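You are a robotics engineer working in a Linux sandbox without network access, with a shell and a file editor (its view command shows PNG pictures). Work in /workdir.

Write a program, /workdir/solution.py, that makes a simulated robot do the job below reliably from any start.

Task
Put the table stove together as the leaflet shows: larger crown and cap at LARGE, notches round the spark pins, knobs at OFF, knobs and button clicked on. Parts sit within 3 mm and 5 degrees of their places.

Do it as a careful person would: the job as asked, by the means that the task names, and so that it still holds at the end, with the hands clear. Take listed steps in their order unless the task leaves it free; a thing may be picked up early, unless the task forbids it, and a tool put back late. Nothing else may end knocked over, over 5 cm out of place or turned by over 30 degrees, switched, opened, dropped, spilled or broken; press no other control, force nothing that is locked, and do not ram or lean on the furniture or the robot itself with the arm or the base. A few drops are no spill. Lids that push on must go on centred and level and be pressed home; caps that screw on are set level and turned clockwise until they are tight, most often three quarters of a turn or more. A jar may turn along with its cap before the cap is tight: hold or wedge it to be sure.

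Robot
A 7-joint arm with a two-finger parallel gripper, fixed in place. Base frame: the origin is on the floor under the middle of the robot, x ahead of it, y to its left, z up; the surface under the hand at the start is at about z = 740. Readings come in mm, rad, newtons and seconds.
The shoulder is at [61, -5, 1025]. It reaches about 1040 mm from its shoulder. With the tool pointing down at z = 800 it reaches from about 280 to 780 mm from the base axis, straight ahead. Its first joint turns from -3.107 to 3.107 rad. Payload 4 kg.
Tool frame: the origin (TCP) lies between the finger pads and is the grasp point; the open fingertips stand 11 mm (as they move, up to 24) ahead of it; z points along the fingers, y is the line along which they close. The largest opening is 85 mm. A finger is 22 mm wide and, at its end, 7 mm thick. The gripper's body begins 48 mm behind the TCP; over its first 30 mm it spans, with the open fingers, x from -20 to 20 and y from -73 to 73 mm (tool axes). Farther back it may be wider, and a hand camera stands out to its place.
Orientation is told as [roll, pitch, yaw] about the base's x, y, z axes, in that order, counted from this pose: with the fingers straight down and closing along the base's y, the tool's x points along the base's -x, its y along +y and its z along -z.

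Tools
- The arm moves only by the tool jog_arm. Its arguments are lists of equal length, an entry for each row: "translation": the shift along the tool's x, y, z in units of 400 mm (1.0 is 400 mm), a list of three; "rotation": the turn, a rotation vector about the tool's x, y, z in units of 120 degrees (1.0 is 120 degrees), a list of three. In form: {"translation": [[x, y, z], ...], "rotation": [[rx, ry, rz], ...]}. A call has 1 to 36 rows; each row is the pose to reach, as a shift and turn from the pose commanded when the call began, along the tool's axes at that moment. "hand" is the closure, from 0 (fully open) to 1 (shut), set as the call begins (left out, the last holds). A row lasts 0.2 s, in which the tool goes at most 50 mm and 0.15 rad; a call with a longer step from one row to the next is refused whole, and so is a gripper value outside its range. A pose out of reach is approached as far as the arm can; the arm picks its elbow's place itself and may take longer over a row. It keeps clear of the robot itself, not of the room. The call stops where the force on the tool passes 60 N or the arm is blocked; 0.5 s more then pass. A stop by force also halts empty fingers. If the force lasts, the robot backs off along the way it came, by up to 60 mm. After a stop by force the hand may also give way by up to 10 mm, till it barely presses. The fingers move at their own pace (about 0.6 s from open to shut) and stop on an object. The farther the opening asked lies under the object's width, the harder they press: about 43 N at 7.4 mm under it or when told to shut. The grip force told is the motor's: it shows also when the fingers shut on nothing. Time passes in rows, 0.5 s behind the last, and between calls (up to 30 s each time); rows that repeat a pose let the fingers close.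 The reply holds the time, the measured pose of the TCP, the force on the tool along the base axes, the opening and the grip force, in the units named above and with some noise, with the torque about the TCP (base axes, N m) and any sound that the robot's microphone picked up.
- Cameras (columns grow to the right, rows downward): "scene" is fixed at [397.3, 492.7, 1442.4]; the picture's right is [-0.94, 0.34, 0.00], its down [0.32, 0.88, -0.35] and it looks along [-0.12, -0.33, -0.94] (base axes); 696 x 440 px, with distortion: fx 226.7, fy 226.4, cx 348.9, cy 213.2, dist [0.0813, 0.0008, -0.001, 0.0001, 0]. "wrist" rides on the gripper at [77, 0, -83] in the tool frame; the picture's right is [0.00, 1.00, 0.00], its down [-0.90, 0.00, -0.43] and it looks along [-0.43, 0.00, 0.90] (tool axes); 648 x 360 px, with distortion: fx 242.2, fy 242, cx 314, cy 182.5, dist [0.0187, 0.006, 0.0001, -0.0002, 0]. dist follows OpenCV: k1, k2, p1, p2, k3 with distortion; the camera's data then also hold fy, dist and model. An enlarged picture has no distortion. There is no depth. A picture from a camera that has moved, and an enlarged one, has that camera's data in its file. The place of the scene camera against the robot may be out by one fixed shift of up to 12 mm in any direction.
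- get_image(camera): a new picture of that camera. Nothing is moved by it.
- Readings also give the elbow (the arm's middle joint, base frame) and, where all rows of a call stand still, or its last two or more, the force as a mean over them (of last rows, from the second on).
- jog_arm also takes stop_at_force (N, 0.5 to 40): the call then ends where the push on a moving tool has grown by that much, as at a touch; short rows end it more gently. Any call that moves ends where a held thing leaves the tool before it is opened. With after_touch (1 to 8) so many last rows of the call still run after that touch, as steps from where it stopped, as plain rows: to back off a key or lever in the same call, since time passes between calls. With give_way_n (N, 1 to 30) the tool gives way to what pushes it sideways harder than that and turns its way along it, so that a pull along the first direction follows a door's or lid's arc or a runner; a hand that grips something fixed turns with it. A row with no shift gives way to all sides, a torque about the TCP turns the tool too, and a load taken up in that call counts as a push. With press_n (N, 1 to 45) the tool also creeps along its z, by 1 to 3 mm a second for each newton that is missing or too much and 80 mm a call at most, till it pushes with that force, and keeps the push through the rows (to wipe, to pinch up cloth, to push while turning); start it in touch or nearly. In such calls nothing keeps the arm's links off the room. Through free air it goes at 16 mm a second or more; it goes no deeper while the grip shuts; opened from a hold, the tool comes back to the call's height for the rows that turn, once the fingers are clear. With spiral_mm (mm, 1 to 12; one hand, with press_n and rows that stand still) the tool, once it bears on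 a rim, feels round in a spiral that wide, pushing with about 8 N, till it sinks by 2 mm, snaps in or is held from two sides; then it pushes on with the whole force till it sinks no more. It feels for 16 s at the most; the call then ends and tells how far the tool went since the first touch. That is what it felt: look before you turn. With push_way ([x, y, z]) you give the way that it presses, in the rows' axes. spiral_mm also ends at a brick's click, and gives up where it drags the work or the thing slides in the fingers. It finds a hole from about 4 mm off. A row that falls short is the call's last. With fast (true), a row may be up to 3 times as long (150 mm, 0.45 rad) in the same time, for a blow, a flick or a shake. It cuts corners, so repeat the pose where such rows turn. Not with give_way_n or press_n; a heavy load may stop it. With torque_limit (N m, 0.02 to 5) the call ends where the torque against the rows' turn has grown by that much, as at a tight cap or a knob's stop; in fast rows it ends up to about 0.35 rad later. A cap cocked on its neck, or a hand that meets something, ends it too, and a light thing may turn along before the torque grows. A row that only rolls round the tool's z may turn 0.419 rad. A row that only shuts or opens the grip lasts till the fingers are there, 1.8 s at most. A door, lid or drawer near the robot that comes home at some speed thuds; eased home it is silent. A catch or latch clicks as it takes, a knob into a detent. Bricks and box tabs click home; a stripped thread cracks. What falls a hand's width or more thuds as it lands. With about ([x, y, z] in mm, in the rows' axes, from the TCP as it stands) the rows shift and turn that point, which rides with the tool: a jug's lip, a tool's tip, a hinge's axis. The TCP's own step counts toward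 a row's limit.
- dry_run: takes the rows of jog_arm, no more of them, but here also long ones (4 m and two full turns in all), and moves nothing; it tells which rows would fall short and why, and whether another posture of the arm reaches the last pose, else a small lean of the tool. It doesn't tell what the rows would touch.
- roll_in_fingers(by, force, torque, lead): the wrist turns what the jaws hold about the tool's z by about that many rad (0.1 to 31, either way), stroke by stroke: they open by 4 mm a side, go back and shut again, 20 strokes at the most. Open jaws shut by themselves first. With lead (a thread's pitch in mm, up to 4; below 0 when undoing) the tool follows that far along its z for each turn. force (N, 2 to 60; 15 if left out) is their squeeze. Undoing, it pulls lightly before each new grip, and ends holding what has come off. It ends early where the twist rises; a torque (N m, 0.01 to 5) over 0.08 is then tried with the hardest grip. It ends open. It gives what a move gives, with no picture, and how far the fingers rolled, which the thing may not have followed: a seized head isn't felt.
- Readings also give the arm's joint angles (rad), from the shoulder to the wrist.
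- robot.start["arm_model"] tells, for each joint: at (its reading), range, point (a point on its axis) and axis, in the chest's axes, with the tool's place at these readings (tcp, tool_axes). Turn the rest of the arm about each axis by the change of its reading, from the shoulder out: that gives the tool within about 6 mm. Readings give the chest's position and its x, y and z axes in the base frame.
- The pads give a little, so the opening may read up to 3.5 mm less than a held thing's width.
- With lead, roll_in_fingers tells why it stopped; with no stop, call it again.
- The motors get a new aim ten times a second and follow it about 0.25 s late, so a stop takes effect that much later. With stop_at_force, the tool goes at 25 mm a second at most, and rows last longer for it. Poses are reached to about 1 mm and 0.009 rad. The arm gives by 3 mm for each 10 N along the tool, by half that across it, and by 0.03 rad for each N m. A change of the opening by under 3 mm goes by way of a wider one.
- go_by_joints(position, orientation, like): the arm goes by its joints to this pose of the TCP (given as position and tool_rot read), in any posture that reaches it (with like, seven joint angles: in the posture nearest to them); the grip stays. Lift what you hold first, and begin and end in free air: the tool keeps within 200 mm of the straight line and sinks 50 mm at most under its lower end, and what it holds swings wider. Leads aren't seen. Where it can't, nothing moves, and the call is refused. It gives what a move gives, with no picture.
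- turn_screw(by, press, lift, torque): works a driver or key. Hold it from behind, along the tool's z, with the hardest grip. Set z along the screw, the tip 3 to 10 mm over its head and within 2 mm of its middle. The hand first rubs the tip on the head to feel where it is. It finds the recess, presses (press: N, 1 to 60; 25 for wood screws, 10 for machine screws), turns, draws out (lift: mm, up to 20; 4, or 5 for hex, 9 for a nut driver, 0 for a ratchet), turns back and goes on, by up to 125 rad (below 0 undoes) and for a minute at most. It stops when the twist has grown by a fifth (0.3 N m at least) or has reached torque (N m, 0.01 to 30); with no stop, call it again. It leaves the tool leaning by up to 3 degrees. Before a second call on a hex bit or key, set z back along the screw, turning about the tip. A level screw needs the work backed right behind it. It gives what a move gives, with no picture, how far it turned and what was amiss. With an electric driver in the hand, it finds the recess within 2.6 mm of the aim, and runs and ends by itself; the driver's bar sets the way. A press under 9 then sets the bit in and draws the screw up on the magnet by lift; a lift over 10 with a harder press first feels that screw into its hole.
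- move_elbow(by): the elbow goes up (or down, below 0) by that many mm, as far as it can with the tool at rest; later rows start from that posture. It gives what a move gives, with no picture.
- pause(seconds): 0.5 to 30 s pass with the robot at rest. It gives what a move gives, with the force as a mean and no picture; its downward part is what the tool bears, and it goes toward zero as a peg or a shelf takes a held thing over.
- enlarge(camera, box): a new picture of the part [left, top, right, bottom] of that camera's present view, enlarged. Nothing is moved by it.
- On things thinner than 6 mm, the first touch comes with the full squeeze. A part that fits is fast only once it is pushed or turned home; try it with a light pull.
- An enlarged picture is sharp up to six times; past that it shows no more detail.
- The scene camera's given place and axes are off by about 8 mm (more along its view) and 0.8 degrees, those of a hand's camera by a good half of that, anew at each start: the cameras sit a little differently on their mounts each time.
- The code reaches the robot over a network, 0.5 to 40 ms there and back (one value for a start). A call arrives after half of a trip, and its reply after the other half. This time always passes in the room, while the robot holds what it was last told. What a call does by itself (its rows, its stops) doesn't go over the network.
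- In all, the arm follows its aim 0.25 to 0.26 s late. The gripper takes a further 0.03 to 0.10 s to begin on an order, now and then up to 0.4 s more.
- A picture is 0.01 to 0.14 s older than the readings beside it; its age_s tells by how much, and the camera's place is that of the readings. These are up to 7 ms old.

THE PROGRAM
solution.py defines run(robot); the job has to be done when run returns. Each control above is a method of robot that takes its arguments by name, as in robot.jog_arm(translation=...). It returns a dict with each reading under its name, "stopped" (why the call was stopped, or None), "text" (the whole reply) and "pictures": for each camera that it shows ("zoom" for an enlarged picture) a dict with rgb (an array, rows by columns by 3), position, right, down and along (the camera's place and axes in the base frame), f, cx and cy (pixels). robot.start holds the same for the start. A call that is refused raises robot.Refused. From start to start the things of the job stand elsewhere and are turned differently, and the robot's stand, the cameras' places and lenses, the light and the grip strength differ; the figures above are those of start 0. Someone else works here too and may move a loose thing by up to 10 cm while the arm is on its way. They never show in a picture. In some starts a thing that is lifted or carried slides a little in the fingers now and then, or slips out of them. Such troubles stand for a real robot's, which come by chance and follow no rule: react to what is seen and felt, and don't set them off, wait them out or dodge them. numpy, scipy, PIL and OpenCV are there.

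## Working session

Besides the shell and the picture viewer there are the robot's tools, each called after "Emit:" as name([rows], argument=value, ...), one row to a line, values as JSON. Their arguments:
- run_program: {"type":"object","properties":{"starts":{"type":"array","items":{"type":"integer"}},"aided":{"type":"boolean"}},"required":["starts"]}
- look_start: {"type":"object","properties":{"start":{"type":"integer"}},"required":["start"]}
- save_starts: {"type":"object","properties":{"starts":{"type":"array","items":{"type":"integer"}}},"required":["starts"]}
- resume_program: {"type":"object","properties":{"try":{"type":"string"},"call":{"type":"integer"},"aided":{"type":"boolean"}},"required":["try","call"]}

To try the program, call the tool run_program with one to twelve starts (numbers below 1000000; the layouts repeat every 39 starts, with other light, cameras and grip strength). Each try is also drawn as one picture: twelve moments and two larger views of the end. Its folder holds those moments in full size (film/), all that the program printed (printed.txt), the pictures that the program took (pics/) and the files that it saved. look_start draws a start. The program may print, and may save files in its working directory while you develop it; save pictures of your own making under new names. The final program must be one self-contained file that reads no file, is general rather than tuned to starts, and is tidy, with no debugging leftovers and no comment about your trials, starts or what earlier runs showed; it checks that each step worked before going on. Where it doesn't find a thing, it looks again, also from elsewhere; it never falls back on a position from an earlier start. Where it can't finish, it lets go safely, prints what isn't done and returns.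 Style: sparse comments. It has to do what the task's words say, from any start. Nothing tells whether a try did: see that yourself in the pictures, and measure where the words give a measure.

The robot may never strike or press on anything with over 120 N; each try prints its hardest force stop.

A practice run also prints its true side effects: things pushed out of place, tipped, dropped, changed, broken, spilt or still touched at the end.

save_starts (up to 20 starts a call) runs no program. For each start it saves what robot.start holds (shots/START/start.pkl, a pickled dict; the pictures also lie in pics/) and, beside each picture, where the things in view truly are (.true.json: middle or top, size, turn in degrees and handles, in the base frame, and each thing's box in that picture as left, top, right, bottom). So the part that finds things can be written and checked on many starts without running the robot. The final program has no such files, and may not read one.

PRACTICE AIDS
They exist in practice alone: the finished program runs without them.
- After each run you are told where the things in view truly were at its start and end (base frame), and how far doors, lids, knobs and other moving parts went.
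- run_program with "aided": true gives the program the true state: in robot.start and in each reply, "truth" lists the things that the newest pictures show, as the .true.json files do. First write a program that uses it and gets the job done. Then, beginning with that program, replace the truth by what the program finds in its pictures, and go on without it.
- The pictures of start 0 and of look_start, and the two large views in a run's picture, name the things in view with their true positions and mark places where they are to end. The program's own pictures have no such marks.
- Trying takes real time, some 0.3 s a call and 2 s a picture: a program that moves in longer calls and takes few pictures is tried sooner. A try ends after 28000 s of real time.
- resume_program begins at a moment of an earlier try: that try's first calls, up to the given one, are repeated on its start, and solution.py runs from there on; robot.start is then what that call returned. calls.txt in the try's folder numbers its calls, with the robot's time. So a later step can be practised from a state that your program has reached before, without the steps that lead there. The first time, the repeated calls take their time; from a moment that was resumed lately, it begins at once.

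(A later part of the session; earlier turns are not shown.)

```bash
cd /workdir; cat src/f_job.py; cat src/e_world.py
```

```text
# ---------------------------------------------------------------- finding things

TABLE_HEIGHT = 740.0
CRUISE = 66.0           # height over the stove's plate that clears everything on it
SURE, LIKELY = 0.58, 0.4    # scores of a fit in an enlarged picture


class Scout:
    """Moves about over the table and keeps the world up to date."""
    STOVE_VIEWS = ((0, 40, 0, 0.1), (-130, 20, 1.57, 0), (-100, 20, 1.57, 0.6), (-110, 50, 0, -0.3),
                   (110, 50, 0, 0.45), (100, 20, -1.57, 0.6), (130, 20, -1.57, 0))
    TABLE_VIEWS = ((420, 130), (400, -120), (0, -170), (-400, -120), (-420, 130))

    def __init__(self, arm):
        self.arm, self.eye = arm, Eye(arm)
        self.world = None

    def find_stove(self):
        """Finds the stove, calibrates the camera on it and returns the views."""
        for distance, bearing in itertools.product((380, 460), (0.45, 0.0, 0.9, -0.5)):
            middle = SHOULDER * [1, 1, 0] + carry(turn(z=bearing), [470, 0, TABLE_HEIGHT + STOVE_HEIGHT])
            self.arm.settle(next(self.eye.viewpoints(middle, distance)))
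            stove = stove_from_rings(ring_places(self.eye.picture(), middle))[0]
            if stove is None:
                continue
            views, back = [], heading(stove) + math.pi / 2
            for x, y, facing, slant in self.STOVE_VIEWS:
                tool = next(self.eye.viewpoints(carry(stove, [x, y, 0]), 280, back + facing, slant), None)
                if tool is not None:
                    self.arm.sweep([tool])
                    views.append(self.eye.picture())
            found = calibrate(views, stove)
            if found:
                self.eye.mount, stove = found
                self.world = World(stove, large_side(views, stove))
                return views
        raise Stuck('the stove was not found')

    def get_bearings(self):
        """Finds the stove, the trays, the leaflet and the parts that show at a glance."""
        stove_views, views = self.find_stove(), []
        world = self.world
        for aside in (0.0, 0.8):
            for x, y in self.TABLE_VIEWS:
                self.look_at(carry(world.table, [x, y, 0]), 350, aside=aside)
                views.append(self.eye.picture())
                self.scan(views[-1])
            trays = [find_sheet(views, world.table, TRAY_EDGE, (x, 0, 0), (63, 84, 0.112)) for x in (-400, 400)]
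            world.trays = [tray for tray in trays if tray is not None]
            world.leaflet = find_sheet(stove_views + views, world.table, LEAFLET_EDGE, (0, 320, 0), (140, 98, 0.196))
            if len(world.trays) == len(trays) and world.leaflet is not None:
                return

    def travel(self, goal, cargo=None):
        """Goes to the goal over everything; if need be, nearer to the stove's middle, away from leaflet and walls."""
        stove = self.world.stove
        points = hand_points(self.arm.opening, self.arm.opening)
        if cargo is not None:
            points = np.r_[points, cargo]

        def aloft(tool):
            return raised(tool, max(0, stove[2, 3] + CRUISE - carry(tool, points)[:, 2].min()))

        def drawn_in(tool, side, back):
            x, y, _ = local(stove, tool[:3, 3])
            return shift(*stove[:3, :2] @ [np.clip(x, -side, side) - x, min(y, back) - y]) @ tool

        def room(goals):
            rows = [row for row in self.arm.route(goals) if row[2, 3] > min(up[2, 3], down[2, 3]) - 1]
            return min(15, self.world.gaps(rows, points).min())

        up, down = aloft(self.arm.aim), aloft(goal)
        ways = [[up, down]]
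        if room(ways[0]) < 15:
            ways += [[up, drawn_in(up, side, back), drawn_in(down, side, back), down]
                     for side in (math.inf, 250, 100) for back in (math.inf, 20)]
        try:
            self.arm.sweep(max(ways, key=room) + [goal])
        except Trouble:
            if 'left the tool' not in str(self.arm.stopped):
                self.world.snags.append(goal)
            raise

    def untwist(self):
        """Brings the empty arm back into its usual posture, high over the stove."""
        arm = self.arm
        home = next(self.eye.viewpoints(carry(self.world.stove, [0, -40, 0]), 380))
        arm.line(within_reach(raised(arm.aim, max(0, home[2, 3] - arm.aim[2, 3]))))
        arm.follow(arm.route([home]))
        arm.settle(home)

    def look_at(self, target, distance, slant=0.0, aside=0.0):
        if self.arm.twisted():
            self.untwist()
        hand = hand_points(self.arm.opening, self.arm.opening)
        for extra, more in itertools.product((0, 60), (0, 0.6, -0.6, 1.2, -1.2)):
            for tool in self.eye.viewpoints(target, distance + extra, azimuth(target) + aside + more, slant):
                if self.world.gaps([tool], hand).min() > 25:
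                    self.travel(tool)
                    return
        raise Trouble('there is no room to look')

    def examine(self, part):
        """What an enlarged picture shows of this kind at the part's place."""
        views = [self.eye.picture(part.corners())]
        fit = part.kind.recognise(views, part.pose)
        return Part(part.kind, fit.pose, fit.score, views)

    def study(self, part):
        """The stray part that pictures from three sides show near this one, or None."""
        kind, views = part.kind, []
        for slant, aside in ((0, 0), (-0.45, 1.1), (-0.45, -1.1)):
            self.look_at(part.place, 200 + kind.radius, slant, aside)
            views.append(self.eye.picture(part.corners(), 25))
        fit = kind.recognise_stray(views, part.pose)
        found = Part(kind, fit.pose, fit.score, views)
        least = min(kind.plain + 0.15, 0.55 if found.toppled else 1)
        return found if fit.score > least and self.world.allows(found, part) else None

    def scan(self, view):
        """Takes in the parts that the view shows lying level on the table."""
        world = self.world
        middle = np.r_[view.eye[:2], world.table[2, 3] + 2.5]
        hints = [hint for kind in KINDS if world.free_seats(kind) for hint in kind.hints(view, middle, 300)
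                 if world.on_table(hint.place)]
        seen = []
        for hint in sorted(hints, key=lambda hint: -hint.score):
            known = [part for part in world.known(hint.kind) if part.apart(hint.pose) < 8]
            if known:
                seen += known
            elif not any(part.apart(hint.pose) < 0.6 * part.kind.radius for part in seen if part.kind is not SUPPORT):
                found = self.examine(hint)
                if found.score > SURE:
                    seen.append(found)
                elif found.score > LIKELY:
                    world.leads.append(found)
        world.update(seen)

    def find_stray(self, kind, view, place):
        """Takes in and returns a part of this kind near the place, however it lies."""
        world = self.world
        others = [part for part in world.loose + world.filled if part.kind is kind]
        known = others + [part for part in world.loose if part.kind is not SUPPORT]
        hints = [seat for seat in world.free_seats(kind) if length((seat.place - place)[:2]) < 150]
        middle = np.r_[place[:2], world.table[2, 3] + 3]
        for hint in sorted(kind.stray_hints(view, middle, 220), key=lambda hint: -hint.score):
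            height = hint.corners()[:, 2].min() - world.floor(hint.middle)
            if (-12 < height < (30 if world.on_table(hint.middle) else 50)
                    and not any(view.covers(part.middle, hint.middle, 0.4 * kind.radius) for part in known)
                    and all(length(other.middle - hint.middle) > 15 for other in hints)):
                hints.append(hint)
        leads = [kind.recognise_stray([self.eye.picture(hint.corners(), 25)], hint.pose) for hint in hints[:8]]
        for lead in sorted(leads, key=lambda lead: -lead.score)[:4]:
            found = self.study(Part(kind, lead.pose)) if lead.score > kind.plain else None
            if found and all(part.apart(found.pose) > 5 for part in others):
                world.loose.append(found)
                return found
        return None

    def search(self, kind, place, aside=0.0):
        """Takes in what lies around the place; if one of this kind is still missing, returns any stray one."""
        self.look_at(np.r_[place[:2], self.world.floor(place)], 310, aside=aside)
        view = self.eye.picture()
        self.scan(view)
        return self.find_stray(kind, view, place) if self.world.misses(kind) else None

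    def sight(self, part):
        """The part as a fresh, close look shows it, or None if it is no longer there."""
        world = self.world
        if world.astray(part):
            found = self.study(part)
        else:
            self.look_at(part.place, 200 + part.kind.radius)
            found = self.examine(part)
            if found.score < SURE:
                found = self.study(found) if found.score > LIKELY else None
        world.forget(part)
        if found:
            world.loose.append(found)
        return found

    def locate(self, seat):
        """A loose part for the seat, just seen. One that lies astray may be in the way, and comes first."""
        world, kind = self.world, seat.kind
        places = [seat.place] + [carry(world.table, [x, y, 0]) for x, y in self.TABLE_VIEWS + ((-110, 20), (110, 20))]
        searches = itertools.product((0.0, 0.8, -0.8), places)
        for _ in range(3 * len(places)):
            parts = world.known(kind) or [lead for lead in world.leads if lead.kind is kind]
            if parts:
                part = min(parts, key=lambda part: (not world.astray(part), part.apart(seat.pose)))
                found = self.sight(part) or self.search(kind, part.place)
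                world.forget(part)
            else:
                aside, place = next(searches)
                found = self.search(kind, place, aside)
            if found:
                return found
        raise Stuck(f'no {kind.name} was found')


# ---------------------------------------------------------------- the table and what stands on it

TRAY_FLOOR, TRAY_RIM = 3.7, 11.0
TABLE_END = 640.0       # farther to the side of the stove, there may be a wall
TABLE_EDGE = 200.0      # the table surely goes this far in front of a tray's middle
TRAY_EDGE = joined([straight_line((150 * s, -150, 9), (150 * s, 150, 9), (s, 0, 0), 12) for s in (1, -1)]
                   + [straight_line((-125, 175 * s, 9), (125, 175 * s, 9), (0, s, 0), 12) for s in (1, -1)])
LEAFLET_EDGE = joined([straight_line((210 * s, -96, 0), (210 * s, y, z), (s, 0, 0), 10)
                       for s in (1, -1) for y, z in ((38, 265), (50, 0))]
                      + [straight_line((-210, -96, 0), (210, -96, 0), (0, -1, 0), 16)])


def find_sheet(views, frame, edge, around, within):
    """The pose of a pale tray or leaflet, by its edge against the wood. Searches x, y and turn."""
    points, outward, _ = edge
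    colours = [cv2.GaussianBlur(np.log(view.rgb + np.float32(12)), (0, 0), 0.8) for view in views]
    best, within = np.array(around, float), np.array(within, float)
    for pace, band in ((7.0, 8.0), (2.0, 3.5), (0.7, 2.0)):
        paces = np.array([pace, pace, pace / 250])
        ticks = [b + np.arange(-w, w + 1e-6, p) for b, w, p in zip(best, within, paces)]
        places = box(ticks[0], ticks[1], [0])
        scores = np.zeros((len(ticks[2]), len(places)))
        for row, angle in zip(scores, ticks[2]):
            sides = carry(turn(z=angle), np.stack([points + band * outward, points - band * outward]))
            for view, colour in zip(views, colours):
                pixels = view.project(carry(frame, sides[:, None] + places[:, None]))
                brown = view.pick(colour[..., 0] - colour[..., 2], pixels)
                row += (np.clip(brown[0] - brown[1], -0.4, 0.4) * view.sees(pixels).all(0)).sum(1)
        k, i = np.unravel_index(scores.argmax(), scores.shape)
        best, within = np.r_[places[i, :2], ticks[2][k]], 1.5 * paces
    return frame @ shift(*best[:2]) @ turn(z=best[2]) if scores.max() > 4 else None


def seats_on(stove, side):
    """The seats in the leaflet's order; side is that of the large burner."""
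    pairs = (('large', side), ('small', -side))

    def at(x, y, z, facing=0.0):
        return stove @ shift(x, y, z) @ turn(z=facing)

    seats = [Part(PAN, at(x * BURNER_X, BURNER_Y, 0)) for _, x in pairs]
    seats += [Part(CROWNS[size], at(x * BURNER_X, BURNER_Y, 8.3, -math.pi / 2)) for size, x in pairs]
    seats += [Part(CAPS[size], at(x * BURNER_X, BURNER_Y, 24)) for size, x in pairs]
    seats += [Part(SUPPORT, at(x * BURNER_X, BURNER_Y, 0)) for _, x in pairs]
    seats += [Part(BEZEL, at(x * BURNER_X, CONTROL_Y, 0)) for _, x in pairs]
    seats += [Part(KNOB, at(x * BURNER_X, CONTROL_Y, 5, math.pi / 2)) for _, x in pairs]
    return seats + [Part(BUTTON, at(0, CONTROL_Y, 3))]


def turned(poses, turns=ALL_ROUND):
    return [pose @ turn(z=angle) for pose in poses for angle in turns]


def touches(part):
    """Poses of the shut fingers on the middle of the part's top."""
    top = part.top()
    return [top @ Hold(0, (0, 0, 0), facing, tilt, on_pad=(-11 * np.sign(tilt), 0)).tool
            for facing in ALL_ROUND for tilt in TILTS]


class Move:
    """A part's way to one of the goals.

    Planning fills in the hold, the opening around it, and the tool where the part lies and where it goes.
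    """

    def __init__(self, part, goals):
        self.part, self.goals = part, goals
        self.cost, self.hold, self.opening, self.source, self.target = math.inf, None, None, None, None


class World:
    """What is known to stand where, and how the hand gets on among it."""

    def __init__(self, stove, side):
        self.stove, self.table = stove, raised(stove, -STOVE_HEIGHT)
        self.seats = seats_on(stove, side)
        self.trays, self.leaflet = [], None
        self.loose, self.leads, self.filled = [], [], []
        self.perches, self.snags = [], []       # where bezels were kept; tool poses that the arm failed to get to

    def free_seats(self, kind=None):
        return [seat for seat in self.seats if kind in (None, seat.kind) and seat not in self.filled]

    def known(self, kind):
        return [part for part in self.loose if part.kind is kind]

    def misses(self, kind):
        return len(self.known(kind)) < len(self.free_seats(kind))

    def crown_under(self, seat):
        """The seated crown that a cap in this seat hides, if it is a cap's seat."""
        crowns = [other for other in self.filled if isinstance(other.kind, Crown) and other.apart(seat.pose) < 1]
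        return crowns[0] if crowns and isinstance(seat.kind, Cap) else None

    def seat_of(self, part):
        """The free seat in which the part lies true, if any."""
        for seat in self.free_seats(part.kind):
            miss = difference(seat.pose, part.pose)
            askew = part.kind.period and abs(wrap(miss[5], part.kind.period)) > 0.05
            if length(miss[:2]) < 2 and abs(miss[2]) < 2.2 and lean(part.pose) < 0.06 and not askew:
                return seat
        return None

    def on_table(self, place):
        x, y, _ = np.abs(local(self.stove, place) + [0, 10, 0])
        return x > 220 or y > 130

    def floor(self, place):
        """The height of the stove's plate, the tray or the table under the place."""
        if not self.on_table(place):
            return self.stove[2, 3]
        on_tray = any(np.all(np.abs(local(tray, place)[:2]) < (150, 175)) for tray in self.trays)
        return self.table[2, 3] + TRAY_FLOOR * on_tray

    def astray(self, part):
        """Whether the part leans, or lies on the stove or on another thing."""
        height = part.place[2] - self.floor(part.place) - part.kind.perch
        return not self.on_table(part.place) or height > 5 or lean(part.pose) > 0.12

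    def allows(self, part, without):
        """Whether the part can lie so: not deep in the table and, if toppled, not in the middle of something."""
        return (part.corners()[:, 2].min() > self.table[2, 3] - 10
                and not (part.toppled and any(block.gap(part.middle) < 0 for block in self.blocks(without))))

    def update(self, seen):
        """Takes in the parts of one view. A new one stands for an unseen one of its kind nearby."""
        for part in seen:
            if part not in self.loose:
                same = [old for old in self.known(part.kind) if old not in seen]
                stale = min(same, key=lambda old: old.apart(part.pose), default=None)
                if stale and stale.apart(part.pose) < 130:
                    self.loose.remove(stale)
                self.loose.append(part)
                if part.kind.perch and abs(part.place[2] - self.table[2, 3] - TRAY_FLOOR - part.kind.perch) < 3:
                    self.perches.append(shift(*part.place) @ turn(z=heading(self.stove)))

    def forget(self, part):
        self.loose = [other for other in self.loose if other is not part]
        self.leads = [lead for lead in self.leads if lead.kind is not part.kind or lead.apart(part.pose) > 10]

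    def blocks(self, without=None):
        stove = self.stove
        blocks = [Block(self.table, 2000, 0, 0), Block(stove @ shift(0, -10), (221, 131), 0, 2),
                  Block(stove @ shift(145, 120), (8, 22), -10), Block(shift(*SHOULDER), 70, 100)]
        blocks += [Block(stove @ shift(side * (TABLE_END + 500)), (500, 2000), 2000, 0) for side in (1, -1)]
        blocks += [Block(stove @ shift(x, CONTROL_Y), 4, 16.5) for x in (-BURNER_X, 0, BURNER_X)]
        for x in (-BURNER_X, BURNER_X):
            burner = stove @ shift(x, BURNER_Y)
            blocks += [Block(burner, 28, 4), Block(burner, 19, 16), Block(burner @ shift(0, -24), 2.5, 26)]
        for tray in self.trays:
            blocks += [Block(tray, (151, 176), TRAY_RIM, 16, 7), Block(tray, (150, 175), TRAY_FLOOR, 16)]
        blocks += [Block(perch, (12, 20), 0, 0) for perch in self.perches]
        # Till the leaflet has been seen, the hand keeps out of the whole room behind the stove.
        slope, half = (self.table @ shift(0, 260), 330) if self.leaflet is None else (self.leaflet, 216)
        blocks += [Block(slope @ shift(0, y / 2), (half, 102 - y / 2), min(2 * y + 34, 270), 0)
                   for y in range(0, 134, 17)]
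        return blocks + [block for part in self.loose + self.filled if part is not without for block in part.blocks()]

    def gaps(self, tools, points, without=None):
        """For each pose, the gaps between its points and each obstacle nearby."""
        tools = np.asarray(tools)
        points = points @ tools[:, :3, :3].transpose(0, 2, 1) + tools[:, None, :3, 3]
        middle = tools[:, :3, 3].mean(0)
        reach = np.linalg.norm(points[..., :2] - middle[:2], axis=2).max() + 30
        return np.array([block.gap(points).min(1) for block in self.blocks(without)
                         if block.gap(middle * [1, 1, 0]) < reach]).T

    def costs(self, tools, width, opening, without):
        """How awkward each of the tool poses is: infinitely, if it is out of reach or meets something."""
        costs = np.full(len(tools), math.inf)
        good = [k for k, tool in enumerate(tools)
                if tool[2, 2] < -0.35 and reachable(tool) and reachable(raised(tool, 50))]
        if good:
            gaps = self.gaps([tools[k] for k in good], hand_points(width, opening), without)
            costs[good] = np.where(gaps < 0.5, math.inf, np.maximum(0, 10 - gaps) ** 2 / 4).sum(1)
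        for k in np.flatnonzero(costs < math.inf):
            tool = tools[k]
            costs[k] += abs(posture(tool)[6]) + 12 * (1 + tool[2, 2]) + 40 * max(0, 0.35 - wrist_bend(tool))
            costs[k] += sum(30 + 30 * (tool[:3, 2] @ snag[:3, 2] > 0.98) for snag in self.snags
                            if length((tool - snag)[:2, 3]) < 20 and abs(tool[:3, 1] @ snag[:3, 1]) > 0.8)
        return costs

    def best_tool(self, poses, hold, opening, without=None):
        """The cost and the pose of the tool that best holds a part at one of the poses."""
        tools = [pose @ hold.tool for pose in poses]
        costs = self.costs(tools, hold.width, opening, without)
        return (costs.min(), tools[costs.argmin()]) if tools else (math.inf, None)

    def plan(self, part, goals):
        """The best move of the part to one of the goals, or None."""
        move, kind = Move(part, goals), part.kind
        sides = turned([part.pose], ALL_ROUND if part.toppled else kind.turns())
        for hold in sorted(kind.righting if part.toppled else kind.holds, key=lambda hold: hold.cost):
            for spare, extra in ((12, 0), (7, 6)):
                cost, opening = hold.cost + extra, hold.width + spare
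                if cost < move.cost:
                    here, source = self.best_tool(sides, hold, opening, part)
                    if cost + here < move.cost:
                        ends = [raised(goal, 0 if self.on_table(goal[:3, 3]) else hold.short) for goal in goals]
                        there, target = self.best_tool(ends, hold.release, opening, part)
                        if cost + here + there < move.cost:
                            move.cost, move.hold, move.opening = cost + here + there, hold, opening
                            move.source, move.target = source, target
        return move if move.hold else None

    def plan_touch(self, part):
        tools = touches(part)
        costs = self.costs([raised(tool, 5) for tool in tools], 0, 0, None)
        if costs.min() == math.inf:
            raise Trouble(f'the fingers cannot get at the {part.kind.name}')
        return tools[costs.argmin()]

    def plan_drag(self, part):
        """A pose of the shut fingers on the part, and a shift after which it can be gripped; or None."""
        spots = self.free_spots(part)
        rim = circle(part.kind.radius + 2, part.corners()[:, 2].min() + 4, 72) + part.middle * [1, 1, 0]
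        tools = touches(part)
        costs = self.costs(tools, 0, 0, part)
        for distance in (20, 35, 60, 100):
            options = []
            for way in (shift(*point) for point in circle(distance, 0, 12)):
                moved = Part(part.kind, way @ part.pose)
                path = [shift(*way[:3, 3] * t) for t in np.arange(10, distance + 1, 5) / distance]
                room = self.gaps(path, rim, part).min()
                if room > 0 and all(local(tray, moved.middle)[1] > -TABLE_EDGE for tray in self.trays):
                    both = costs + self.costs([way @ tool for tool in tools], 0, 0, part)
                    move = self.plan(moved, spots) if both.min() < math.inf else None
                    if move:
                        options.append((move.cost + both.min(), tools[both.argmin()], way))
            if options:
                return min(options, key=lambda option: option[0])[1:]
        return None

    def free_spots(self, part):
        """Level poses on the trays, well within reach, with the most room around them."""
        places = np.array([carry(tray, box(range(-120, 121, 15), range(-150, 151, 15), [TRAY_FLOOR]))
                           for tray in self.trays]).reshape(-1, 3)
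        radii = np.linalg.norm((places - SHOULDER)[:, :2], axis=1)
        room = np.min([block.gap(places - [0, 0, 1]) for block in self.blocks(part)
                       if block.pose[2, 3] + block.top > self.table[2, 3] + TRAY_FLOOR + 1], 0)
        spots = []
        for k in np.argsort(-room):
            if (330 < radii[k] < 640 and room[k] > 0.75 * part.kind.radius + 10
                    and all(length(places[k] - spot[:3, 3]) > 90 for spot in spots)):
                spots.append(shift(*places[k]))
        return turned(spots[:6 if part.toppled else 1])
```

```bash
cd /workdir; cat src/d_parts.py; cat src/c_stove.py
```

```text
# ---------------------------------------------------------------- the parts

def lathe(*profile, count=72):
    return np.concatenate([circle(radius, z, count) for radius, z in profile])


def quarters(points):
    return [carry(turn(z=k * math.pi / 2), points) for k in range(4)]


def polar(radii, degrees, z):
    return np.array([[r * math.cos(a), r * math.sin(a), z] for r in radii for a in np.radians(degrees)])


def joined(lines):
    return tuple(np.concatenate([line[k] for line in lines]) for k in (0, 1)) + (lines[0][2],)


def turned_line(line, angle):
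    return carry(turn(z=angle), line[0]), carry(turn(z=angle), line[1]), line[2]


class Part:
    """A part at a pose: one that was seen there, or the seat where one belongs."""

    def __init__(self, kind, pose, score=0.0, views=()):
        self.kind, self.pose, self.score, self.views = kind, pose, score, list(views)

    @property
    def place(self):
        return self.pose[:3, 3]

    @property
    def middle(self):
        return carry(self.pose, [0, 0, self.kind.height / 2])

    def apart(self, pose):
        return length((self.pose - pose)[:2, 3])

    @property
    def toppled(self):
        return self.shape is not self.kind.shape

    @property
    def shape(self):
        return self.kind.shape_at(self.pose)

    def corners(self):
        return carry(self.pose, self.shape.corners)

    def top(self):
        return shift(*self.middle[:2], self.corners()[:, 2].max())

    def blocks(self):
        return [Block(self.top(), self.kind.radius, 0)] if self.toppled else self.kind.blocks(self.pose)


class Hold:
    """A way to grip a part: the tool in the part's frame, with a point of the part between the pads.

    On the pads, that point is in the middle of their ends, or so far aside and behind them.
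    Where the fingers cannot follow the part into its seat, they let go of it that short of it.
    """

    def __init__(self, width, point, facing=0.0, tilt=0.0, roll=0.0, cost=0.0, short=0.0, on_pad=(0.0, 0.0)):
        self.width, self.cost, self.short = width, cost + 12 * abs(tilt), short
        self.axes = shift(*point) @ turn(z=facing)
        self.tool = self.axes @ DOWN @ turn(y=tilt) @ turn(x=roll) @ shift(-on_pad[0], 0, on_pad[1] - fingertip(width))
        self.release = self


def holds_across(width, low, facings, tilts, lowest=1.5, cost=0.0):
    """Holds through a part's axis, with the tips that low and their corners no lower than lowest."""
    return [Hold(width, (0, 0, max(low, lowest + 11 * abs(math.sin(tilt)))), facing, tilt, cost=cost)
            for facing in facings for tilt in tilts]


def righting_holds(width, waist, shape):
    """Holds from the side or from below, each with a slant of the hand at which the part is let go.

    The part then leans by the difference, and tips onto its underside if that is small enough.
    """
    holds = []
    for tilt, slant in itertools.product(np.arange(-3.0, 3.2, 0.14), (1.15, 0.9, 0.6, -0.6)):
        leaning = abs(tilt - slant)
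        if tilt * slant > 0 and abs(tilt) > 0.4:
            height = -carry(turn(y=tilt - slant), shape.corners - [0, 0, waist])[:, 2].min()
            for on_pad, cost in (((0, 7), 0), ((0, 3), 4), ((7, 3), 8), ((-7, 3), 8), ((8, 1), 14), ((-8, 1), 14)):
                cost += 120 * max(0, leaning - 0.4)
                holds.append(Hold(width, (0, 0, waist), 0, tilt, cost=cost, on_pad=on_pad))
                holds[-1].release = Hold(width, (0, 0, height), 0, slant, on_pad=on_pad)
    return holds


ALL_ROUND = np.radians(np.arange(0, 360, 10))
TOPPLED = 0.95          # a part that leans more is set upright before it is fitted
LEANS = [turn(*axis) for angle, count in ((0, 1), (0.33, 6), (0.72, 10), (1.2, 16), (1.57, 18), (1.95, 16),
                                          (2.35, 12), (2.75, 6), (math.pi, 1)) for axis in circle(angle, 0, count)]
TILTS = (0.0, 0.15, -0.15, 0.3, -0.3, 0.45, -0.45, 0.6, -0.6, 0.75)


class Kind:
    """A kind of part. Its outlines find it from afar, its shape measures it from near."""
    period = 0.0            # the turn after which it looks the same; 0 if round
    contrast = 1.6          # how much lighter than its dark points its light points are at least
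    plain = 0.45            # the least score of a fit in its seat
    grain = 1.5
    clicks = False
    covered = False         # whether another part goes on top of it
    felt = False            # whether its height in the seat has to be felt, as a picture does not tell it
    perch = 0.0             # how high over the tray it is kept
    sway = 0.01             # how far it may roll between the fingers
    swing = 0.08            # how far it may swing between them, where its looks can tell
    toppled = None          # its shape on its side or upside down
    spins = (0.0,)          # the turns about its axis that change that shape

    def shape_at(self, pose):
        return self.toppled if self.toppled and lean(pose) > TOPPLED else self.shape

    def faces(self):
        """What shows best of it in its seat."""
        return [self.shape]

    def turns(self):
        return np.arange(0, 6.28, self.period) if self.period else ALL_ROUND

    def blocks(self, pose):
        return [Block(pose, self.radius, self.height)]

    def tone(self, view, pose):
        return view.brightness(carry(pose, self.light)) / view.brightness(carry(pose, self.dark))

    def turned_as_seen(self, view, pose):
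        return pose

    def matches(self, view, middle, half, count, outlines, angles):
        """Poses near the middle, at its height, where the view shows something like one of the outlines."""
        plan = Plan(view, middle, half, self.grain, self.shape.colour)
        field = plan.gradient()

        def match(points, across, sign):
            directions = across[:, 0] + 1j * across[:, 1]
            if sign:
                return plan.match(field, points, directions * sign)
            return plan.match(field ** 2 / (np.abs(field) + 1e-6), points, directions ** 2)

        return [pose for line in outlines
                for pose in plan.poses([match(*turned_line(line, angle)) for angle in angles], angles, 0.25, count)]

    def guesses(self, view, middle, half, count):
        level = self.outlines[0][0][0, 2]
        angles = np.arange(0, self.period, 0.06) if 0 < self.period < math.pi else [0.0]
        poses = self.matches(view, middle + [0, 0, level], half, count, self.outlines, angles)
        return [raised(pose, -level) for pose in poses]

    def hints(self, view, middle, half):
        """The places at the middle's height in a wide view that are worth a closer look."""
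        fits = [self.recognise([view], guess) for guess in self.guesses(view, middle + [0, 0, self.perch], half, 5)]
        return [Part(self, fit.pose, fit.score) for fit in fits if fit.score > 0.55 and fit.sight > 0.7]

    def stray_hints(self, view, middle, half):
        """The same for a part that may lean or stand on edge, or lie on the stove or on other parts."""
        fits = [Fit(self.rough, guess, [view], [4, 4, 6, 0.15, 0.15, 0.06])
                for level in (0, 15, 30, 52, 64, 76) for guess in self.guesses(view, middle + [0, 0, level], half, 3)]
        centre = shift(z=self.height / 2)
        for angle, level in itertools.product((1.57, 2.0, 2.4), (0, 52)) if self.toppled else ():
            lying = turn(y=angle) @ np.linalg.inv(centre)
            body = carry(lying, self.toppled.solids[0])
            points, outward, _ = outline(body, 2 * body[:, :2], 100)
            profile = points, np.c_[outward, 0 * outward[:, 0]], self.toppled.sign
            poses = self.matches(view, middle + [0, 0, level + self.radius], half, 4, [profile], ALL_ROUND)
            fits += [Fit(self.toppled, pose @ lying, [view], [3, 3, 3, 0.15, 0.15, 0.15], 3, axes=centre)
                     for pose in poses]
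        return [Part(self, fit.pose, fit.score) for fit in fits if fit.score > 0.3 and fit.sight > 0.6]

    def refine(self, views, guess):
        """The fit of the shape close to the guess, with its score 0 if it looks wrong."""
        if lean(guess) < TOPPLED:
            guess = self.turned_as_seen(views[0], guess)
        shape = self.shape_at(guess)
        fit = Fit(shape, guess, views, [1, 1, 2, 0.05, 0.05, 0.05], 1.5)
        if fit.sight < 0.5 or shape is self.shape and not self.tone(views[0], fit.pose) >= self.contrast:
            fit.score = 0.0
        return fit

    def recognise(self, views, guess):
        fit = Fit(self.rough, guess, views, [4, 4, 1.5, 0.03, 0.03, 0.06])
        return self.refine(views, fit.pose) if fit.score > 0.3 else fit

    def recognise_stray(self, views, guess):
        """Tries the guess as it is, then the likeliest of the ways in which the part may lean or lie."""
        middle = shift(*carry(guess, [0, 0, self.height / 2]))
        fits = [self.refine(views, guess)]
        leaning = [tilt for tilt in LEANS if lean(tilt) < TOPPLED]
        lying = [tilt @ turn(z=spin) for tilt in LEANS[len(leaning):] for spin in self.spins if self.toppled]
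        for shape, tilts in ((self.rough, leaning), (self.toppled, lying)):
            poses = [middle @ turn(z=heading(guess)) @ tilt @ shift(z=-self.height / 2) for tilt in tilts]
            for _, pose in sorted((shape.aligned(views, pose) for pose in poses), key=lambda entry: -entry[0])[:17]:
                for search in np.clip(self.radius / np.array([7, 14, 28]), 2, 6):
                    plumb = np.linalg.inv(pose) @ shift(*carry(pose, [0, 0, self.height / 2]))
                    pose = Fit(shape, pose, views, [search, search, 8, 0.15, 0.15, 0.15], search, axes=plumb).pose
                fits.append(self.refine(views, pose))
        return self.refine(views, plainest(fits, 0.03).pose)


class Pan(Kind):
    name, radius, height, sway, plain, covered = 'drip pan', 57.0, 14.0, 0.1, 0.35, True
    shape = rough = Shape([lathe((54.6, 0.4), (56.8, 13.5))], colour=BLACK, bore=(28.7, 3.0))
    outlines = [ring_line(56.9, 13, 1, 96)]
    dark, light = lathe((37, 2), (46, 2), count=12), lathe((8, 0), (18, 0), count=8)
    holds = [Hold(5, (0, 52.9 * side, 6 + 6 * abs(tilt)), 0, tilt, -0.19 * side)
             for side in (1, -1) for tilt in TILTS[:7]]

    def blocks(self, pose):
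        return [Block(pose, 57, 13.7, wall=6), Block(pose, 54, 3)]


class Crown(Kind):
    period, height, contrast, covered = 2 * math.pi, 20.0, 1.15, True
    SLOTS = np.arange(30, 331, 15)

    def __init__(self, size, radius):
        self.name, self.radius = f'{size} crown', radius
        slot = [straight_line((radius - 3.3, 0.75 * s, 20), (radius - 0.5, 0.75 * s, 20), (0, s, 0), 3)
                for s in (1, -1)] + [straight_line((radius - 4, -0.3, 20), (radius - 4, 0.3, 20), (-1, 0, 0), 1)]
        recess = ring_line(17, 20, 1, 24)
        self.outlines = [joined([ring_line(radius, 20, sign, 64), (recess[0], -recess[1])]) for sign in (-1, 0)]
        self.rough = Shape(lines=[ring_line(radius, 20, 0, 64), ring_line(16, 20, 0, 32)])
        self.shape = Shape(lines=[joined([turned_line(line, a) for a in np.radians(self.SLOTS) for line in slot]),
                                  ring_line(radius, 20, 0, 72, gap=0.3), ring_line(16.5, 20, 0, 36)])
        neck = lathe((radius - 15.5, 0), (radius - 14.3, 1.2), (radius - 14.3, 8))
        self.toppled = Shape([lathe((radius, 8), (radius, 20)), neck], self.rough.lines, sign=0,
                             under=[ring_line(radius, 8, 0, 48, gap=0.3), ring_line(radius - 15.5, 0, 0, 96)])
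        self.righting = righting_holds(2 * radius - 1.5, 14, self.toppled)
        self.dark, self.light = polar([radius - 2], self.SLOTS, 20), polar([radius - 2], self.SLOTS + 7.5, 20)
        facings = [facing for facing in ALL_ROUND if abs(math.cos(facing)) > 0.6]
        self.holds = (holds_across(2 * radius - 1.5, 9.5, facings, TILTS, 3)
                      + holds_across(2 * radius - 1.5, 13.5, facings, TILTS[:3], 12, cost=6))

    def hints(self, view, middle, half):
        fits = [Fit(self.rough, guess, [view], [4, 4, 1.5, 0.03, 0.03, 0], 4)
                for guess in self.guesses(view, middle, half, 3)]
        return [Part(self, fit.pose, 0.8 * fit.score) for fit in fits if fit.score > 0.6 and fit.sight > 0.7]

    def turned_as_seen(self, view, pose):
        pixels = view.project(carry(pose, polar(self.radius - np.arange(1.2, 3.3), np.arange(360), 20)))
        ring = np.log(view.pick(view.grey, pixels).reshape(-1, 360).mean(0) + 10)
        slot = np.minimum(np.roll(ring, 6), np.roll(ring, -6)) - ring
        slot = np.clip(slot, 0, np.percentile(slot, 85))
        votes = sum(np.roll(slot, -angle) for angle in self.SLOTS)
        return pose @ turn(z=math.radians(np.argmax(votes + np.roll(votes, 1) + np.roll(votes, -1))))


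class Cap(Kind):
    height, plain, felt = 11.2, 0.25, True
    SPIGOT = Shape(lines=[ring_line(14, 0, 0)])

    def __init__(self, size, radius):
        self.name, self.radius = f'{size} cap', radius
        self.shape = self.rough = Shape([lathe((radius, 4.5), (radius, 10.2), (radius - 1, 11.2))], colour=BLACK)
        self.toppled = Shape(self.shape.solids + [lathe((14, 0), (14, 4.5))], colour=BLACK, under=self.SPIGOT.lines)
        self.righting = righting_holds(2 * radius - 0.6, 7.5, self.toppled)
        self.outlines = [ring_line(radius, 9, sign, 64) for sign in (1, 0)]
        self.dark, self.light = lathe((8, 11), (20, 11), count=12), circle(radius + 9, 8, 24)
        self.holds = holds_across(2 * radius - 0.6, 4.5, [0], TILTS[:7], 2.5)

    def faces(self):
        return [Shape(lines=[ring_line(self.radius - 1, self.height, 0, 72)]), self.shape]

    def turned_as_seen(self, view, pose):
        """Upside down, its outline is the same, but the spigot shows."""
        flipped = pose @ shift(z=15.7) @ turn(x=math.pi)
        spigot = Fit(self.SPIGOT, flipped, [view], [0.5, 0.5, 0, 0, 0, 0], 2)
        return flipped if spigot.score > 0.25 else pose

    def tone(self, view, pose):
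        """Over a black drip pan, it is compared with the plate around that."""
        plate = view.brightness(carry(pose, circle(70, -15, 24)))
        return np.fmax(super().tone(view, pose), plate / view.brightness(carry(pose, self.dark)))


class Support(Kind):
    name, radius, height, period, grain, sway = 'pan support', 120.0, 46.1, math.pi / 2, 2.5, 0.03
    shape = rough = Shape(quarters(box((77.3, 84.7), (-84, 84), (14.6, 23.1)))
                          + quarters(box((37.5, 84.5), (-2.7, 2.7), (38.8, 46.1)))
                          + quarters(box((77.3, 84.5), (-2.7, 2.7), (23.1, 38.8)))
                          + quarters(lathe((4.7, 0), (4.7, 15), count=12) + [81, 81, 0]), colour=BLACK)
    outlines = [joined([turned_line(straight_line((81 + 5 * s, -75, 19), (81 + 5 * s, 75, 19), (s, 0, 0), 30), a)
                        for s in (1, -1) for a in np.arange(4) * math.pi / 2])]
    dark = np.concatenate(quarters(box((81,), (-60, -30, 30, 60), (19,))))
    light = np.concatenate(quarters(box((64, 98), (-45, 45), (19,))))
    holds = [Hold(48, (0, 61 * side, 31.5), 0, tilt, cost=20 * abs(tilt), short=5 + 9 * abs(tilt))
             for side in (1, -1) for tilt in TILTS[:9]]

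    def blocks(self, pose):
        return [Block(pose, 85.5, 23.1, 4, 8.5)] + [Block(pose @ turn(z=angle) @ shift(61), (23.5, 3), 46.1)
                                                    for angle in self.turns()]


class Bezel(Kind):
    name, radius, height, contrast, perch, covered = 'knob bezel', 20.3, 4.8, 0.0, 7.0, True
    outlines = [joined([ring_line(20.25, 4.8, 0, 72), ring_line(7.3, 4.8, 0, 32)])]
    shape = rough = Shape(lines=[ring_line(20.25, 4.8, 0, 96), ring_line(7.55, 4.8, 0, 36)])
    dark = light = circle(14, 4.8, 8)
    holds = ([Hold(40.5, (0, 0, -0.4), 0, tilt, short=1 + 11 * abs(tilt)) for tilt in TILTS[:3]]
             + holds_across(40.5, 0.4, [0], TILTS[:3], 0.4, cost=10))


class Knob(Kind):
    name, radius, height, period, clicks = 'knob', 16.5, 25.0, 2 * math.pi, True
    rough = Shape([lathe((16.5, 0), (16.5, 13.4), (15.5, 14.4))], colour=BLACK)
    FIN = np.r_[box((-15.1, 15.1), (-3, 3), (14, 23.2)), box((-14, 14), (-4.2, 4.2), (14, 23.5)),
                box((-13.7, 13.7), (-3, 3), (25,))]
    POINTER = joined([straight_line((3.6, 1.35 * s, 25.2), (14, 1.35 * s, 25.2), (0, -s, 0), 20) for s in (1, -1)]
                     + [straight_line((x, -1, 25.2), (x, 1, 25.2), (s, 0, 0), 4) for x, s in ((2.95, 1), (14.6, -1))])
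    shape = Shape(rough.solids + [FIN], [POINTER], BLACK)
    toppled = Shape(shape.solids, colour=BLACK, under=[ring_line(3.6, 0, 0, 24)])
    spins, righting = np.arange(4) * math.pi / 4, righting_holds(32.2, 7, toppled)
    outlines = [ring_line(16.5, 12, 1, 48)]
    dark, light = polar([10], range(60, 301, 30), 14), polar(range(5, 14, 2), [0], 25)
    holds = (holds_across(8.5, 15.5, [0, math.pi], TILTS[:5], 15.3)
             + holds_across(32.2, 5, ALL_ROUND, TILTS, 3, cost=15))

    def faces(self):
        return [Shape(lines=[self.POINTER])]

    def guesses(self, view, middle, half, count):
        """Also the poses that put the pointer on a white stroke with black beside and behind it."""
        plan = Plan(view, middle + [0, 0, self.height], half, self.grain)
        tones, angles = np.log(plan.grey + 15), np.arange(24) * math.pi / 12
        strokes = [box(range(5, 14, 2), (y,), (0,)) for y in (0, 4, -4)] + [box(range(-12, 0, 2), (-2, 2), (0,))]
        scores = []
        for angle in angles:
            white, *black = (plan.match(tones, carry(turn(z=angle), stroke), np.ones(len(stroke)))
                             for stroke in strokes)
            scores.append((white - np.max(black, 0)) * plan.clear)
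        marks = [raised(pose, -self.height) for pose in plan.poses(scores, angles, 0.35, count)]
        return super().guesses(view, middle, half, count) + marks

    def turned_as_seen(self, view, pose):
        def tones(degrees):
            points = polar(range(5, 14, 2), np.arange(0, 360, 2) + degrees, 25)
            return view.pick(view.grey, view.project(carry(pose, points))).reshape(-1, 180)
        mark = np.median(tones(0) - np.maximum(tones(25), tones(-25)), 0)
        return pose @ turn(z=math.radians(2 * np.argmax(sum(np.roll(mark, k) for k in range(-3, 4)))))


class Button(Kind):
    name, radius, height, contrast, clicks, swing = 'spark button', 9.0, 13.6, 1.9, True, 0.0
    shape = rough = Shape([lathe((9, 0), (9, 12.3), (7.7, 13.6))], colour=RED)
    toppled = Shape(shape.solids, colour=RED, under=[ring_line(3.2, 0, 0, 24)])
    righting = righting_holds(18, 6.5, toppled)
    outlines = [ring_line(9, 10, 1, 32)]
    holds = holds_across(18, 3, [0], TILTS) + [Hold(18, (x, 0, 3 + 9 * abs(tilt)), 0, tilt, cost=5)
                                               for x in (-5, 5) for tilt in TILTS[:7]]

    def turned_as_seen(self, view, pose):
        """Upside down, its outline is the same, but the socket shows."""
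        def redness(radius):
            pixels = view.project(carry(pose, circle(radius, self.height, 16)))
            return np.median(view.pick(view.rgb, pixels)[:, 0]) + 10.0

        flipped = pose @ shift(z=self.height) @ turn(x=math.pi)
        return flipped if redness(1.8) < 0.7 * redness(6.3) else pose

    def tone(self, view, pose):
        colours = view.pick(view.rgb, view.project(carry(pose, lathe((4, 13.6), (8.2, 12), count=12)))) + 10.0
        return np.percentile(colours[:, 0] / colours[:, 1:].max(1), 70)


PAN, SUPPORT, BEZEL, KNOB, BUTTON = Pan(), Support(), Bezel(), Knob(), Button()
CROWNS = {'large': Crown('large', 29.0), 'small': Crown('small', 25.0)}
CAPS = {'large': Cap('large', 30.0), 'small': Cap('small', 26.0)}
KINDS = [PAN, *CROWNS.values(), *CAPS.values(), SUPPORT, BEZEL, KNOB, BUTTON]


# ---------------------------------------------------------------- the stove

STOVE_HEIGHT = 54.6
FOOT_RINGS = box((-191, -29, 29, 191), (-61, 101), (0,))
RING = Shape([np.r_[circle(9.5, 0), circle(9.5, 4)]])
BURNER_X, BURNER_Y, CONTROL_Y = 110.0, 20.0, -107.0


def ring_places(view, middle):
    """Where the view shows something like the black rings for the supports' feet."""
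    plan = Plan(view, middle + [0, 0, 2], 520)
    outer, inner = circle(10, 0), circle(5.5, 0)
    outward = np.exp(1j * np.arctan2(outer[:, 1], outer[:, 0]))
    field = plan.gradient()
    score = np.minimum(plan.match(field, outer, outward), plan.match(field, inner, -outward))
    return np.array([pose[:3, 3] - [0, 0, 2] for pose in plan.poses([score], [0], 0.45, 24)]).reshape(-1, 3)


def stove_from_rings(places):
    """The stove's pose that explains most places, at least five, and these places by their rings."""
    best, most = (None, []), 4.0
    for a, b in itertools.permutations(places, 2):
        for i, j in itertools.combinations(FOOT_RINGS, 2):
            scale = length(b - a) / length(j - i)
            if length(j - i) < 100 or abs(scale - 1) > 0.08:
                continue
            facing = math.atan2(*(b - a)[1::-1]) - math.atan2(*(j - i)[1::-1])
            pose = shift(*(a + b) / 2) @ turn(z=facing) @ shift(*-scale * (i + j) / 2)
            misses = np.linalg.norm(carry(pose, scale * FOOT_RINGS)[:, None] - places, axis=2)
            count = np.sum((misses.min(1) < 8) * (1 - misses.min(1) / 100))
            if count > most and pose[:2, 1] @ (pose[:2, 3] - SHOULDER[:2]) > 0:
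                pairs = [(ring, places[row.argmin()]) for ring, row in zip(FOOT_RINGS, misses) if row.min() < 8]
                best, most = (pose, pairs), count
    return best


def ring_sightings(view, pairs):
    """For each ring that shows near its place: the view, its middle on the stove and its pixel."""
    fits = [(ring, Fit(RING, shift(*place), [view], [4, 4, 0, 0, 0, 0], 3.5)) for ring, place in pairs]
    return [(view, ring + [0, 0, 2], view.project(carry(fit.pose, [0, 0, 2])))
            for ring, fit in fits if fit.score > 0.85 and fit.sight > 0.95]


def calibrate(views, stove):
    """The camera's mounting error and the stove's pose from the rings in the views, or None."""
    def placed(x):
        return stove @ shift(*x[6:9]) @ turn(z=x[9])

    def misses(x):
        mount, pose = step(x), placed(x)
        return np.concatenate([view.project(carry(pose, point), view.given @ mount) - pixel
                               for view, point, pixel in sightings])

    x = np.zeros(10)
    matches = [stove_from_rings(ring_places(view, stove[:3, 3]))[1] for view in views]
    for _ in range(2):
        sightings = [entry for view, pairs in zip(views, matches) for entry in ring_sightings(view, pairs)]
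        if len(sightings) < 18:
            return None
        x = least_squares(misses, x, loss='soft_l1', f_scale=0.3, x_scale=[1] * 3 + [0.003] * 3 + [1] * 3 + [0.003]).x
        for view in views:
            view.remount(x[:6])
        matches = [list(zip(FOOT_RINGS, carry(placed(x), FOOT_RINGS)))] * len(views)
    return (x[:6], placed(x)) if np.median(np.abs(misses(x))) < 0.3 else None


def large_side(views, stove):
    """The side of the stove, -1 or 1, on which the burner has the wider bore."""
    def fit(side, radius):
        burner = stove @ shift(side * BURNER_X, BURNER_Y)
        return Fit(Shape(lines=[ring_line(radius, 16, 0)]), burner, views, [0.3, 0.3, 0, 0, 0, 0], 1.0).score
    return max((-1, 1), key=lambda side: fit(side, 15.5) + fit(-side, 11.5))
```

```bash
cd /workdir; cat src/x_cock.py src/x_dev.py; grep -n '>>>' runs/038_start149/log.txt | head -40; echo; grep -n '>>>' runs/038_start150/log.txt | head -60
```

```text
# first placement of each cap: off-centre, and with the crown turned by a rub in every other case
_bring, _home, SEEN = Fitter.bring, Fitter.work_home, set()
RNG = np.random.default_rng(5)
def work_home(self, goal):
    kind = self.load.kind
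    if isinstance(kind, Cap) and kind not in SEEN:
        SEEN.add(kind); arm = self.arm
        a, r = RNG.uniform(0, 6.28), RNG.uniform(3, 3.6)
        if (kind.radius > 28) == (int(self.world.stove[0, 3] / 5) % 2 == 0):
            arm.press(8, rows=4, spiral_mm=4); log('>>> HARNESS rubbed', kind.name)
        self.rise(10)
        _bring(self, shift(r * math.cos(a), r * math.sin(a)) @ goal); log('>>> HARNESS cocked', kind.name)
        return True
    return _home(self, goal)
Fitter.work_home = work_home
def run(robot):
    log_calls(robot)
    f = Fitter(robot); f.scout.get_bearings()
    while len(f.world.filled) < 6: f.fill_next()
    f.step_back()

import sys, os, time, pickle
np.set_printoptions(precision=2, suppress=True, linewidth=200)
CALLS = [0]; TRUTH = []; LOG = open('log.txt', 'w'); _print = print; SHOTS = []
def log(*a): _print(*a, file=LOG, flush=True)
def print(*a): _print(*a); log('>>>', *a)
def six(d): return np.r_[d[:3], np.degrees(d[3:6])].round(1)
def log_calls(robot):
    def hook(name, fn):
        def g(**kw):
            CALLS[0] += 1
            r = fn(**kw)
            if 'truth' in r: TRUTH[:] = r['truth']
            if name in ('get_image', 'enlarge'): return r
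            a = {k: (len(v) if k == 'translation' else v) for k, v in kw.items() if k not in ('rotation', 'like', 'orientation', 'position', 'push_way')}
            log(' ', CALLS[0], name[:3], a, *[np.array(r[k]) for k in ('position', 'joint angles', 'contact_force', 'opening', 'grip_force', 'heard') if k in r], (r.get('stopped') or '')[:60],
                  *[l[:200] for l in r['text'].split('\n') if 'reach' in l or 'short' in l or 'touch' in l or 'spiral' in l or 'sank' in l])
            return r
        return g
    for name in ('jog_arm', 'get_image', 'enlarge', 'go_by_joints', 'move_elbow', 'pause', 'dry_run'):
        setattr(robot, name, hook(name, getattr(robot, name)))
def overlay(v, shape, pose, label):
    im = v.rgb[..., ::-1].copy()
    e = v.clear != cv2.erode(v.clear, np.ones((2, 2))); im[e] = (255, 120, 0)
    for u in shape.edges(v, pose)[1]: cv2.circle(im, tuple((u * 16).astype(int).tolist()), 9, (0, 255, 0), -1, cv2.LINE_AA, 4)
    cv2.putText(im, label, (4, 16), 0, 0.55, (0, 255, 255), 1); return im
_Fit = Fit
class Fit(_Fit):
    def __init__(self, shape, guess, views, *a, **k):
        super().__init__(shape, guess, views, *a, **k)
        f = sys._getframe(1); names = []
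        while f and len(names) < 7: names.append(f.f_code.co_name); f = f.f_back
        if 'recognise_stray' in names or 'stray_hints' in names or 'hints' in names or 'ring_sightings' in names or 'large_side' in names: return
        kind = next((q for q in KINDS if q.shape is shape or q.toppled is shape), None) or (next((g.f_locals['kind'] for g in (sys._getframe(j) for j in (1, 2, 3)) if g.f_code.co_name == 'looks_seated'), None) if 'looks_seated' in names else None)
        if kind is None or names[0] == 'recognise': return
        report(self, kind, views, '<'.join([n for n in names if n[0] != '<' and n not in ('fit', 'refit', 'refine')][:2]))
def report(self, kind, views, who):
        shape = kind.shape_at(self.pose)
        t = min((t for t in TRUTH if 'size' in t and t['name'].split()[-1] == kind.name.split()[-1]), key=lambda t: length(self.pose[:3, 3] - t['centre']), default=None)
        tr = '' if t is None else f"TRUE d={np.r_[(carry(self.pose,[0,0,kind.height/2]) - t['centre'])].round(1)} yaw {math.degrees(wrap(heading(self.pose) - math.radians(t['yaw'] + 90 * (kind is KNOB)), kind.period or 1e-6)):.0f} tilt {t['tilt']}"
        log(CALLS[0], who, kind.name, f'score {self.score:.2f} sight {self.sight:.2f} swell {self.swell:.1f}', six(self.change), self.pose[:3, 3].round(1), f'lean {math.degrees(lean(self.pose)):.1f}', tr)
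        cv2.imwrite(f'f{CALLS[0]:04d}_{who.split("<")[0]}.jpg', overlay(views[-1], shape, self.pose, f'{CALLS[0]} {who} {self.score:.2f}'))
def after(cls, name, fn):
    old = getattr(cls, name)
    def g(self, *a, **k):
        before = getattr(getattr(self, 'load', None), 'in_tool', None)
        r = old(self, *a, **k); fn(self, r, before, *a); return r
    setattr(cls, name, g)
after(Kind, 'recognise_stray', lambda s, r, b, views, guess: report(r, s, views, 'stray%d' % len(views)))
after(Fitter, 'check_load', lambda s, r, b: log('slide', s.load.kind.name, six(difference(b, s.load.in_tool)), s.arm.opening))
after(Fitter, 'bring', lambda s, r, b, goal: log('down', s.load.kind.name, six(difference(goal, s.arm.pose @ s.load.in_tool)), bool(s.arm.stopped), s.arm.force))
after(Fitter, 'work_home', lambda s, r, b, goal: log('home', s.load.kind.name, r, six(difference(goal, s.arm.pose @ s.load.in_tool)), s.arm.sounds))
after(Fitter, 'is_seated', lambda s, r, b, seat: log('seated' if r else '>>> UNSEATED', seat.kind.name))
after(World, 'plan_touch', lambda s, r, b, part: log('touch at', r[:3, 3], r[:3, 2]))
after(Fitter, 'feels_seated', lambda s, r, b, seat: seat.kind.felt and log('felt' if r else '>>> FELT WRONG', seat.kind.name))
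after(Fitter, 'reopen', lambda s, r, b, crown, cap: log('>>> reopen', crown.kind.name, crown not in s.shaken))
after(Scout, 'untwist', lambda s, r, b: log('>>> untwist', CALLS[0]))
after(Fitter, 'drag', lambda s, r, b, part: log('>>> dragged', part.kind.name, part.place))
after(Fitter, 'put_down', lambda s, r, b, goal: log('>>> put down leaning', round(math.degrees(lean(s.world.loose[-1].pose))), 'call', CALLS[0]))
after(Fitter, 'set_aside', lambda s, r, b: log('>>> aside'))
after(Scout, 'search', lambda s, r, b, kind, *a: log('>>> search', kind.name, 'stray' if r else 'misses' if s.world.misses(kind) else 'level'))
after(World, 'seat_of', lambda s, r, b, part: r and log('>>> in its seat', part.kind.name))
_run = run
def run(robot):
    log_calls(robot)
    _run(robot)
    log('cpu', time.process_time(), 'calls', CALLS[0])
183:>>> HARNESS cocked large cap
187:>>> UNSEATED large cap
188:>>> Trying again: the large cap does not sit right.
219:>>> search large cap misses
225:>>> untwist 191
256:>>> search large cap misses
293:>>> search large cap misses
327:>>> search large cap misses
357:>>> search large cap misses
371:>>> search large cap stray
372:>>> reopen large crown True
408:>>> search large crown misses
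438:>>> search large crown misses
465:>>> search large crown misses
471:>>> search large crown misses
475:>>> untwist 504
506:>>> search large crown misses
536:>>> search large crown misses
550:>>> search large crown misses
580:>>> search large crown misses
609:>>> search large crown misses
637:>>> search large crown misses
660:>>> search large crown misses
667:>>> untwist 748
673:>>> search large crown misses
704:>>> search large crown misses
734:>>> search large crown misses
749:>>> search large crown misses
778:>>> search large crown misses
806:>>> search large crown misses
836:>>> search large crown misses
860:>>> search large crown stray
869:>>> Trying again: the large crown is not between the fingers.
872:>>> search large cap level
896:>>> search large crown stray
905:>>> Trying again: the large crown is not between the fingers.
909:>>> search large cap level
916:>>> Trying again: the large crown cannot be gripped where it lies.
919:>>> search large cap level
926:>>> Trying again: the large crown cannot be gripped where it lies.

185:>>> HARNESS cocked large cap
194:>>> FELT WRONG large cap
195:>>> UNSEATED large cap
196:>>> Trying again: the large cap does not sit right.
212:>>> search large cap stray
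241:>>> put down leaning 0 call 188
242:>>> reopen large crown False
245:>>> reopen large crown True
252:>>> in its seat large crown
313:>>> HARNESS rubbed small cap
324:>>> HARNESS cocked small cap
333:>>> FELT WRONG small cap
334:>>> UNSEATED small cap
335:>>> Trying again: the small cap does not sit right.
366:>>> search small cap misses
381:>>> search small cap stray
395:>>> Trying again: the arm was stopped on its way: stopped in row 9: the held thing left the tool; the commanded pose is now the measured one.
400:>>> search small cap level
403:>>> reopen small crown True
```

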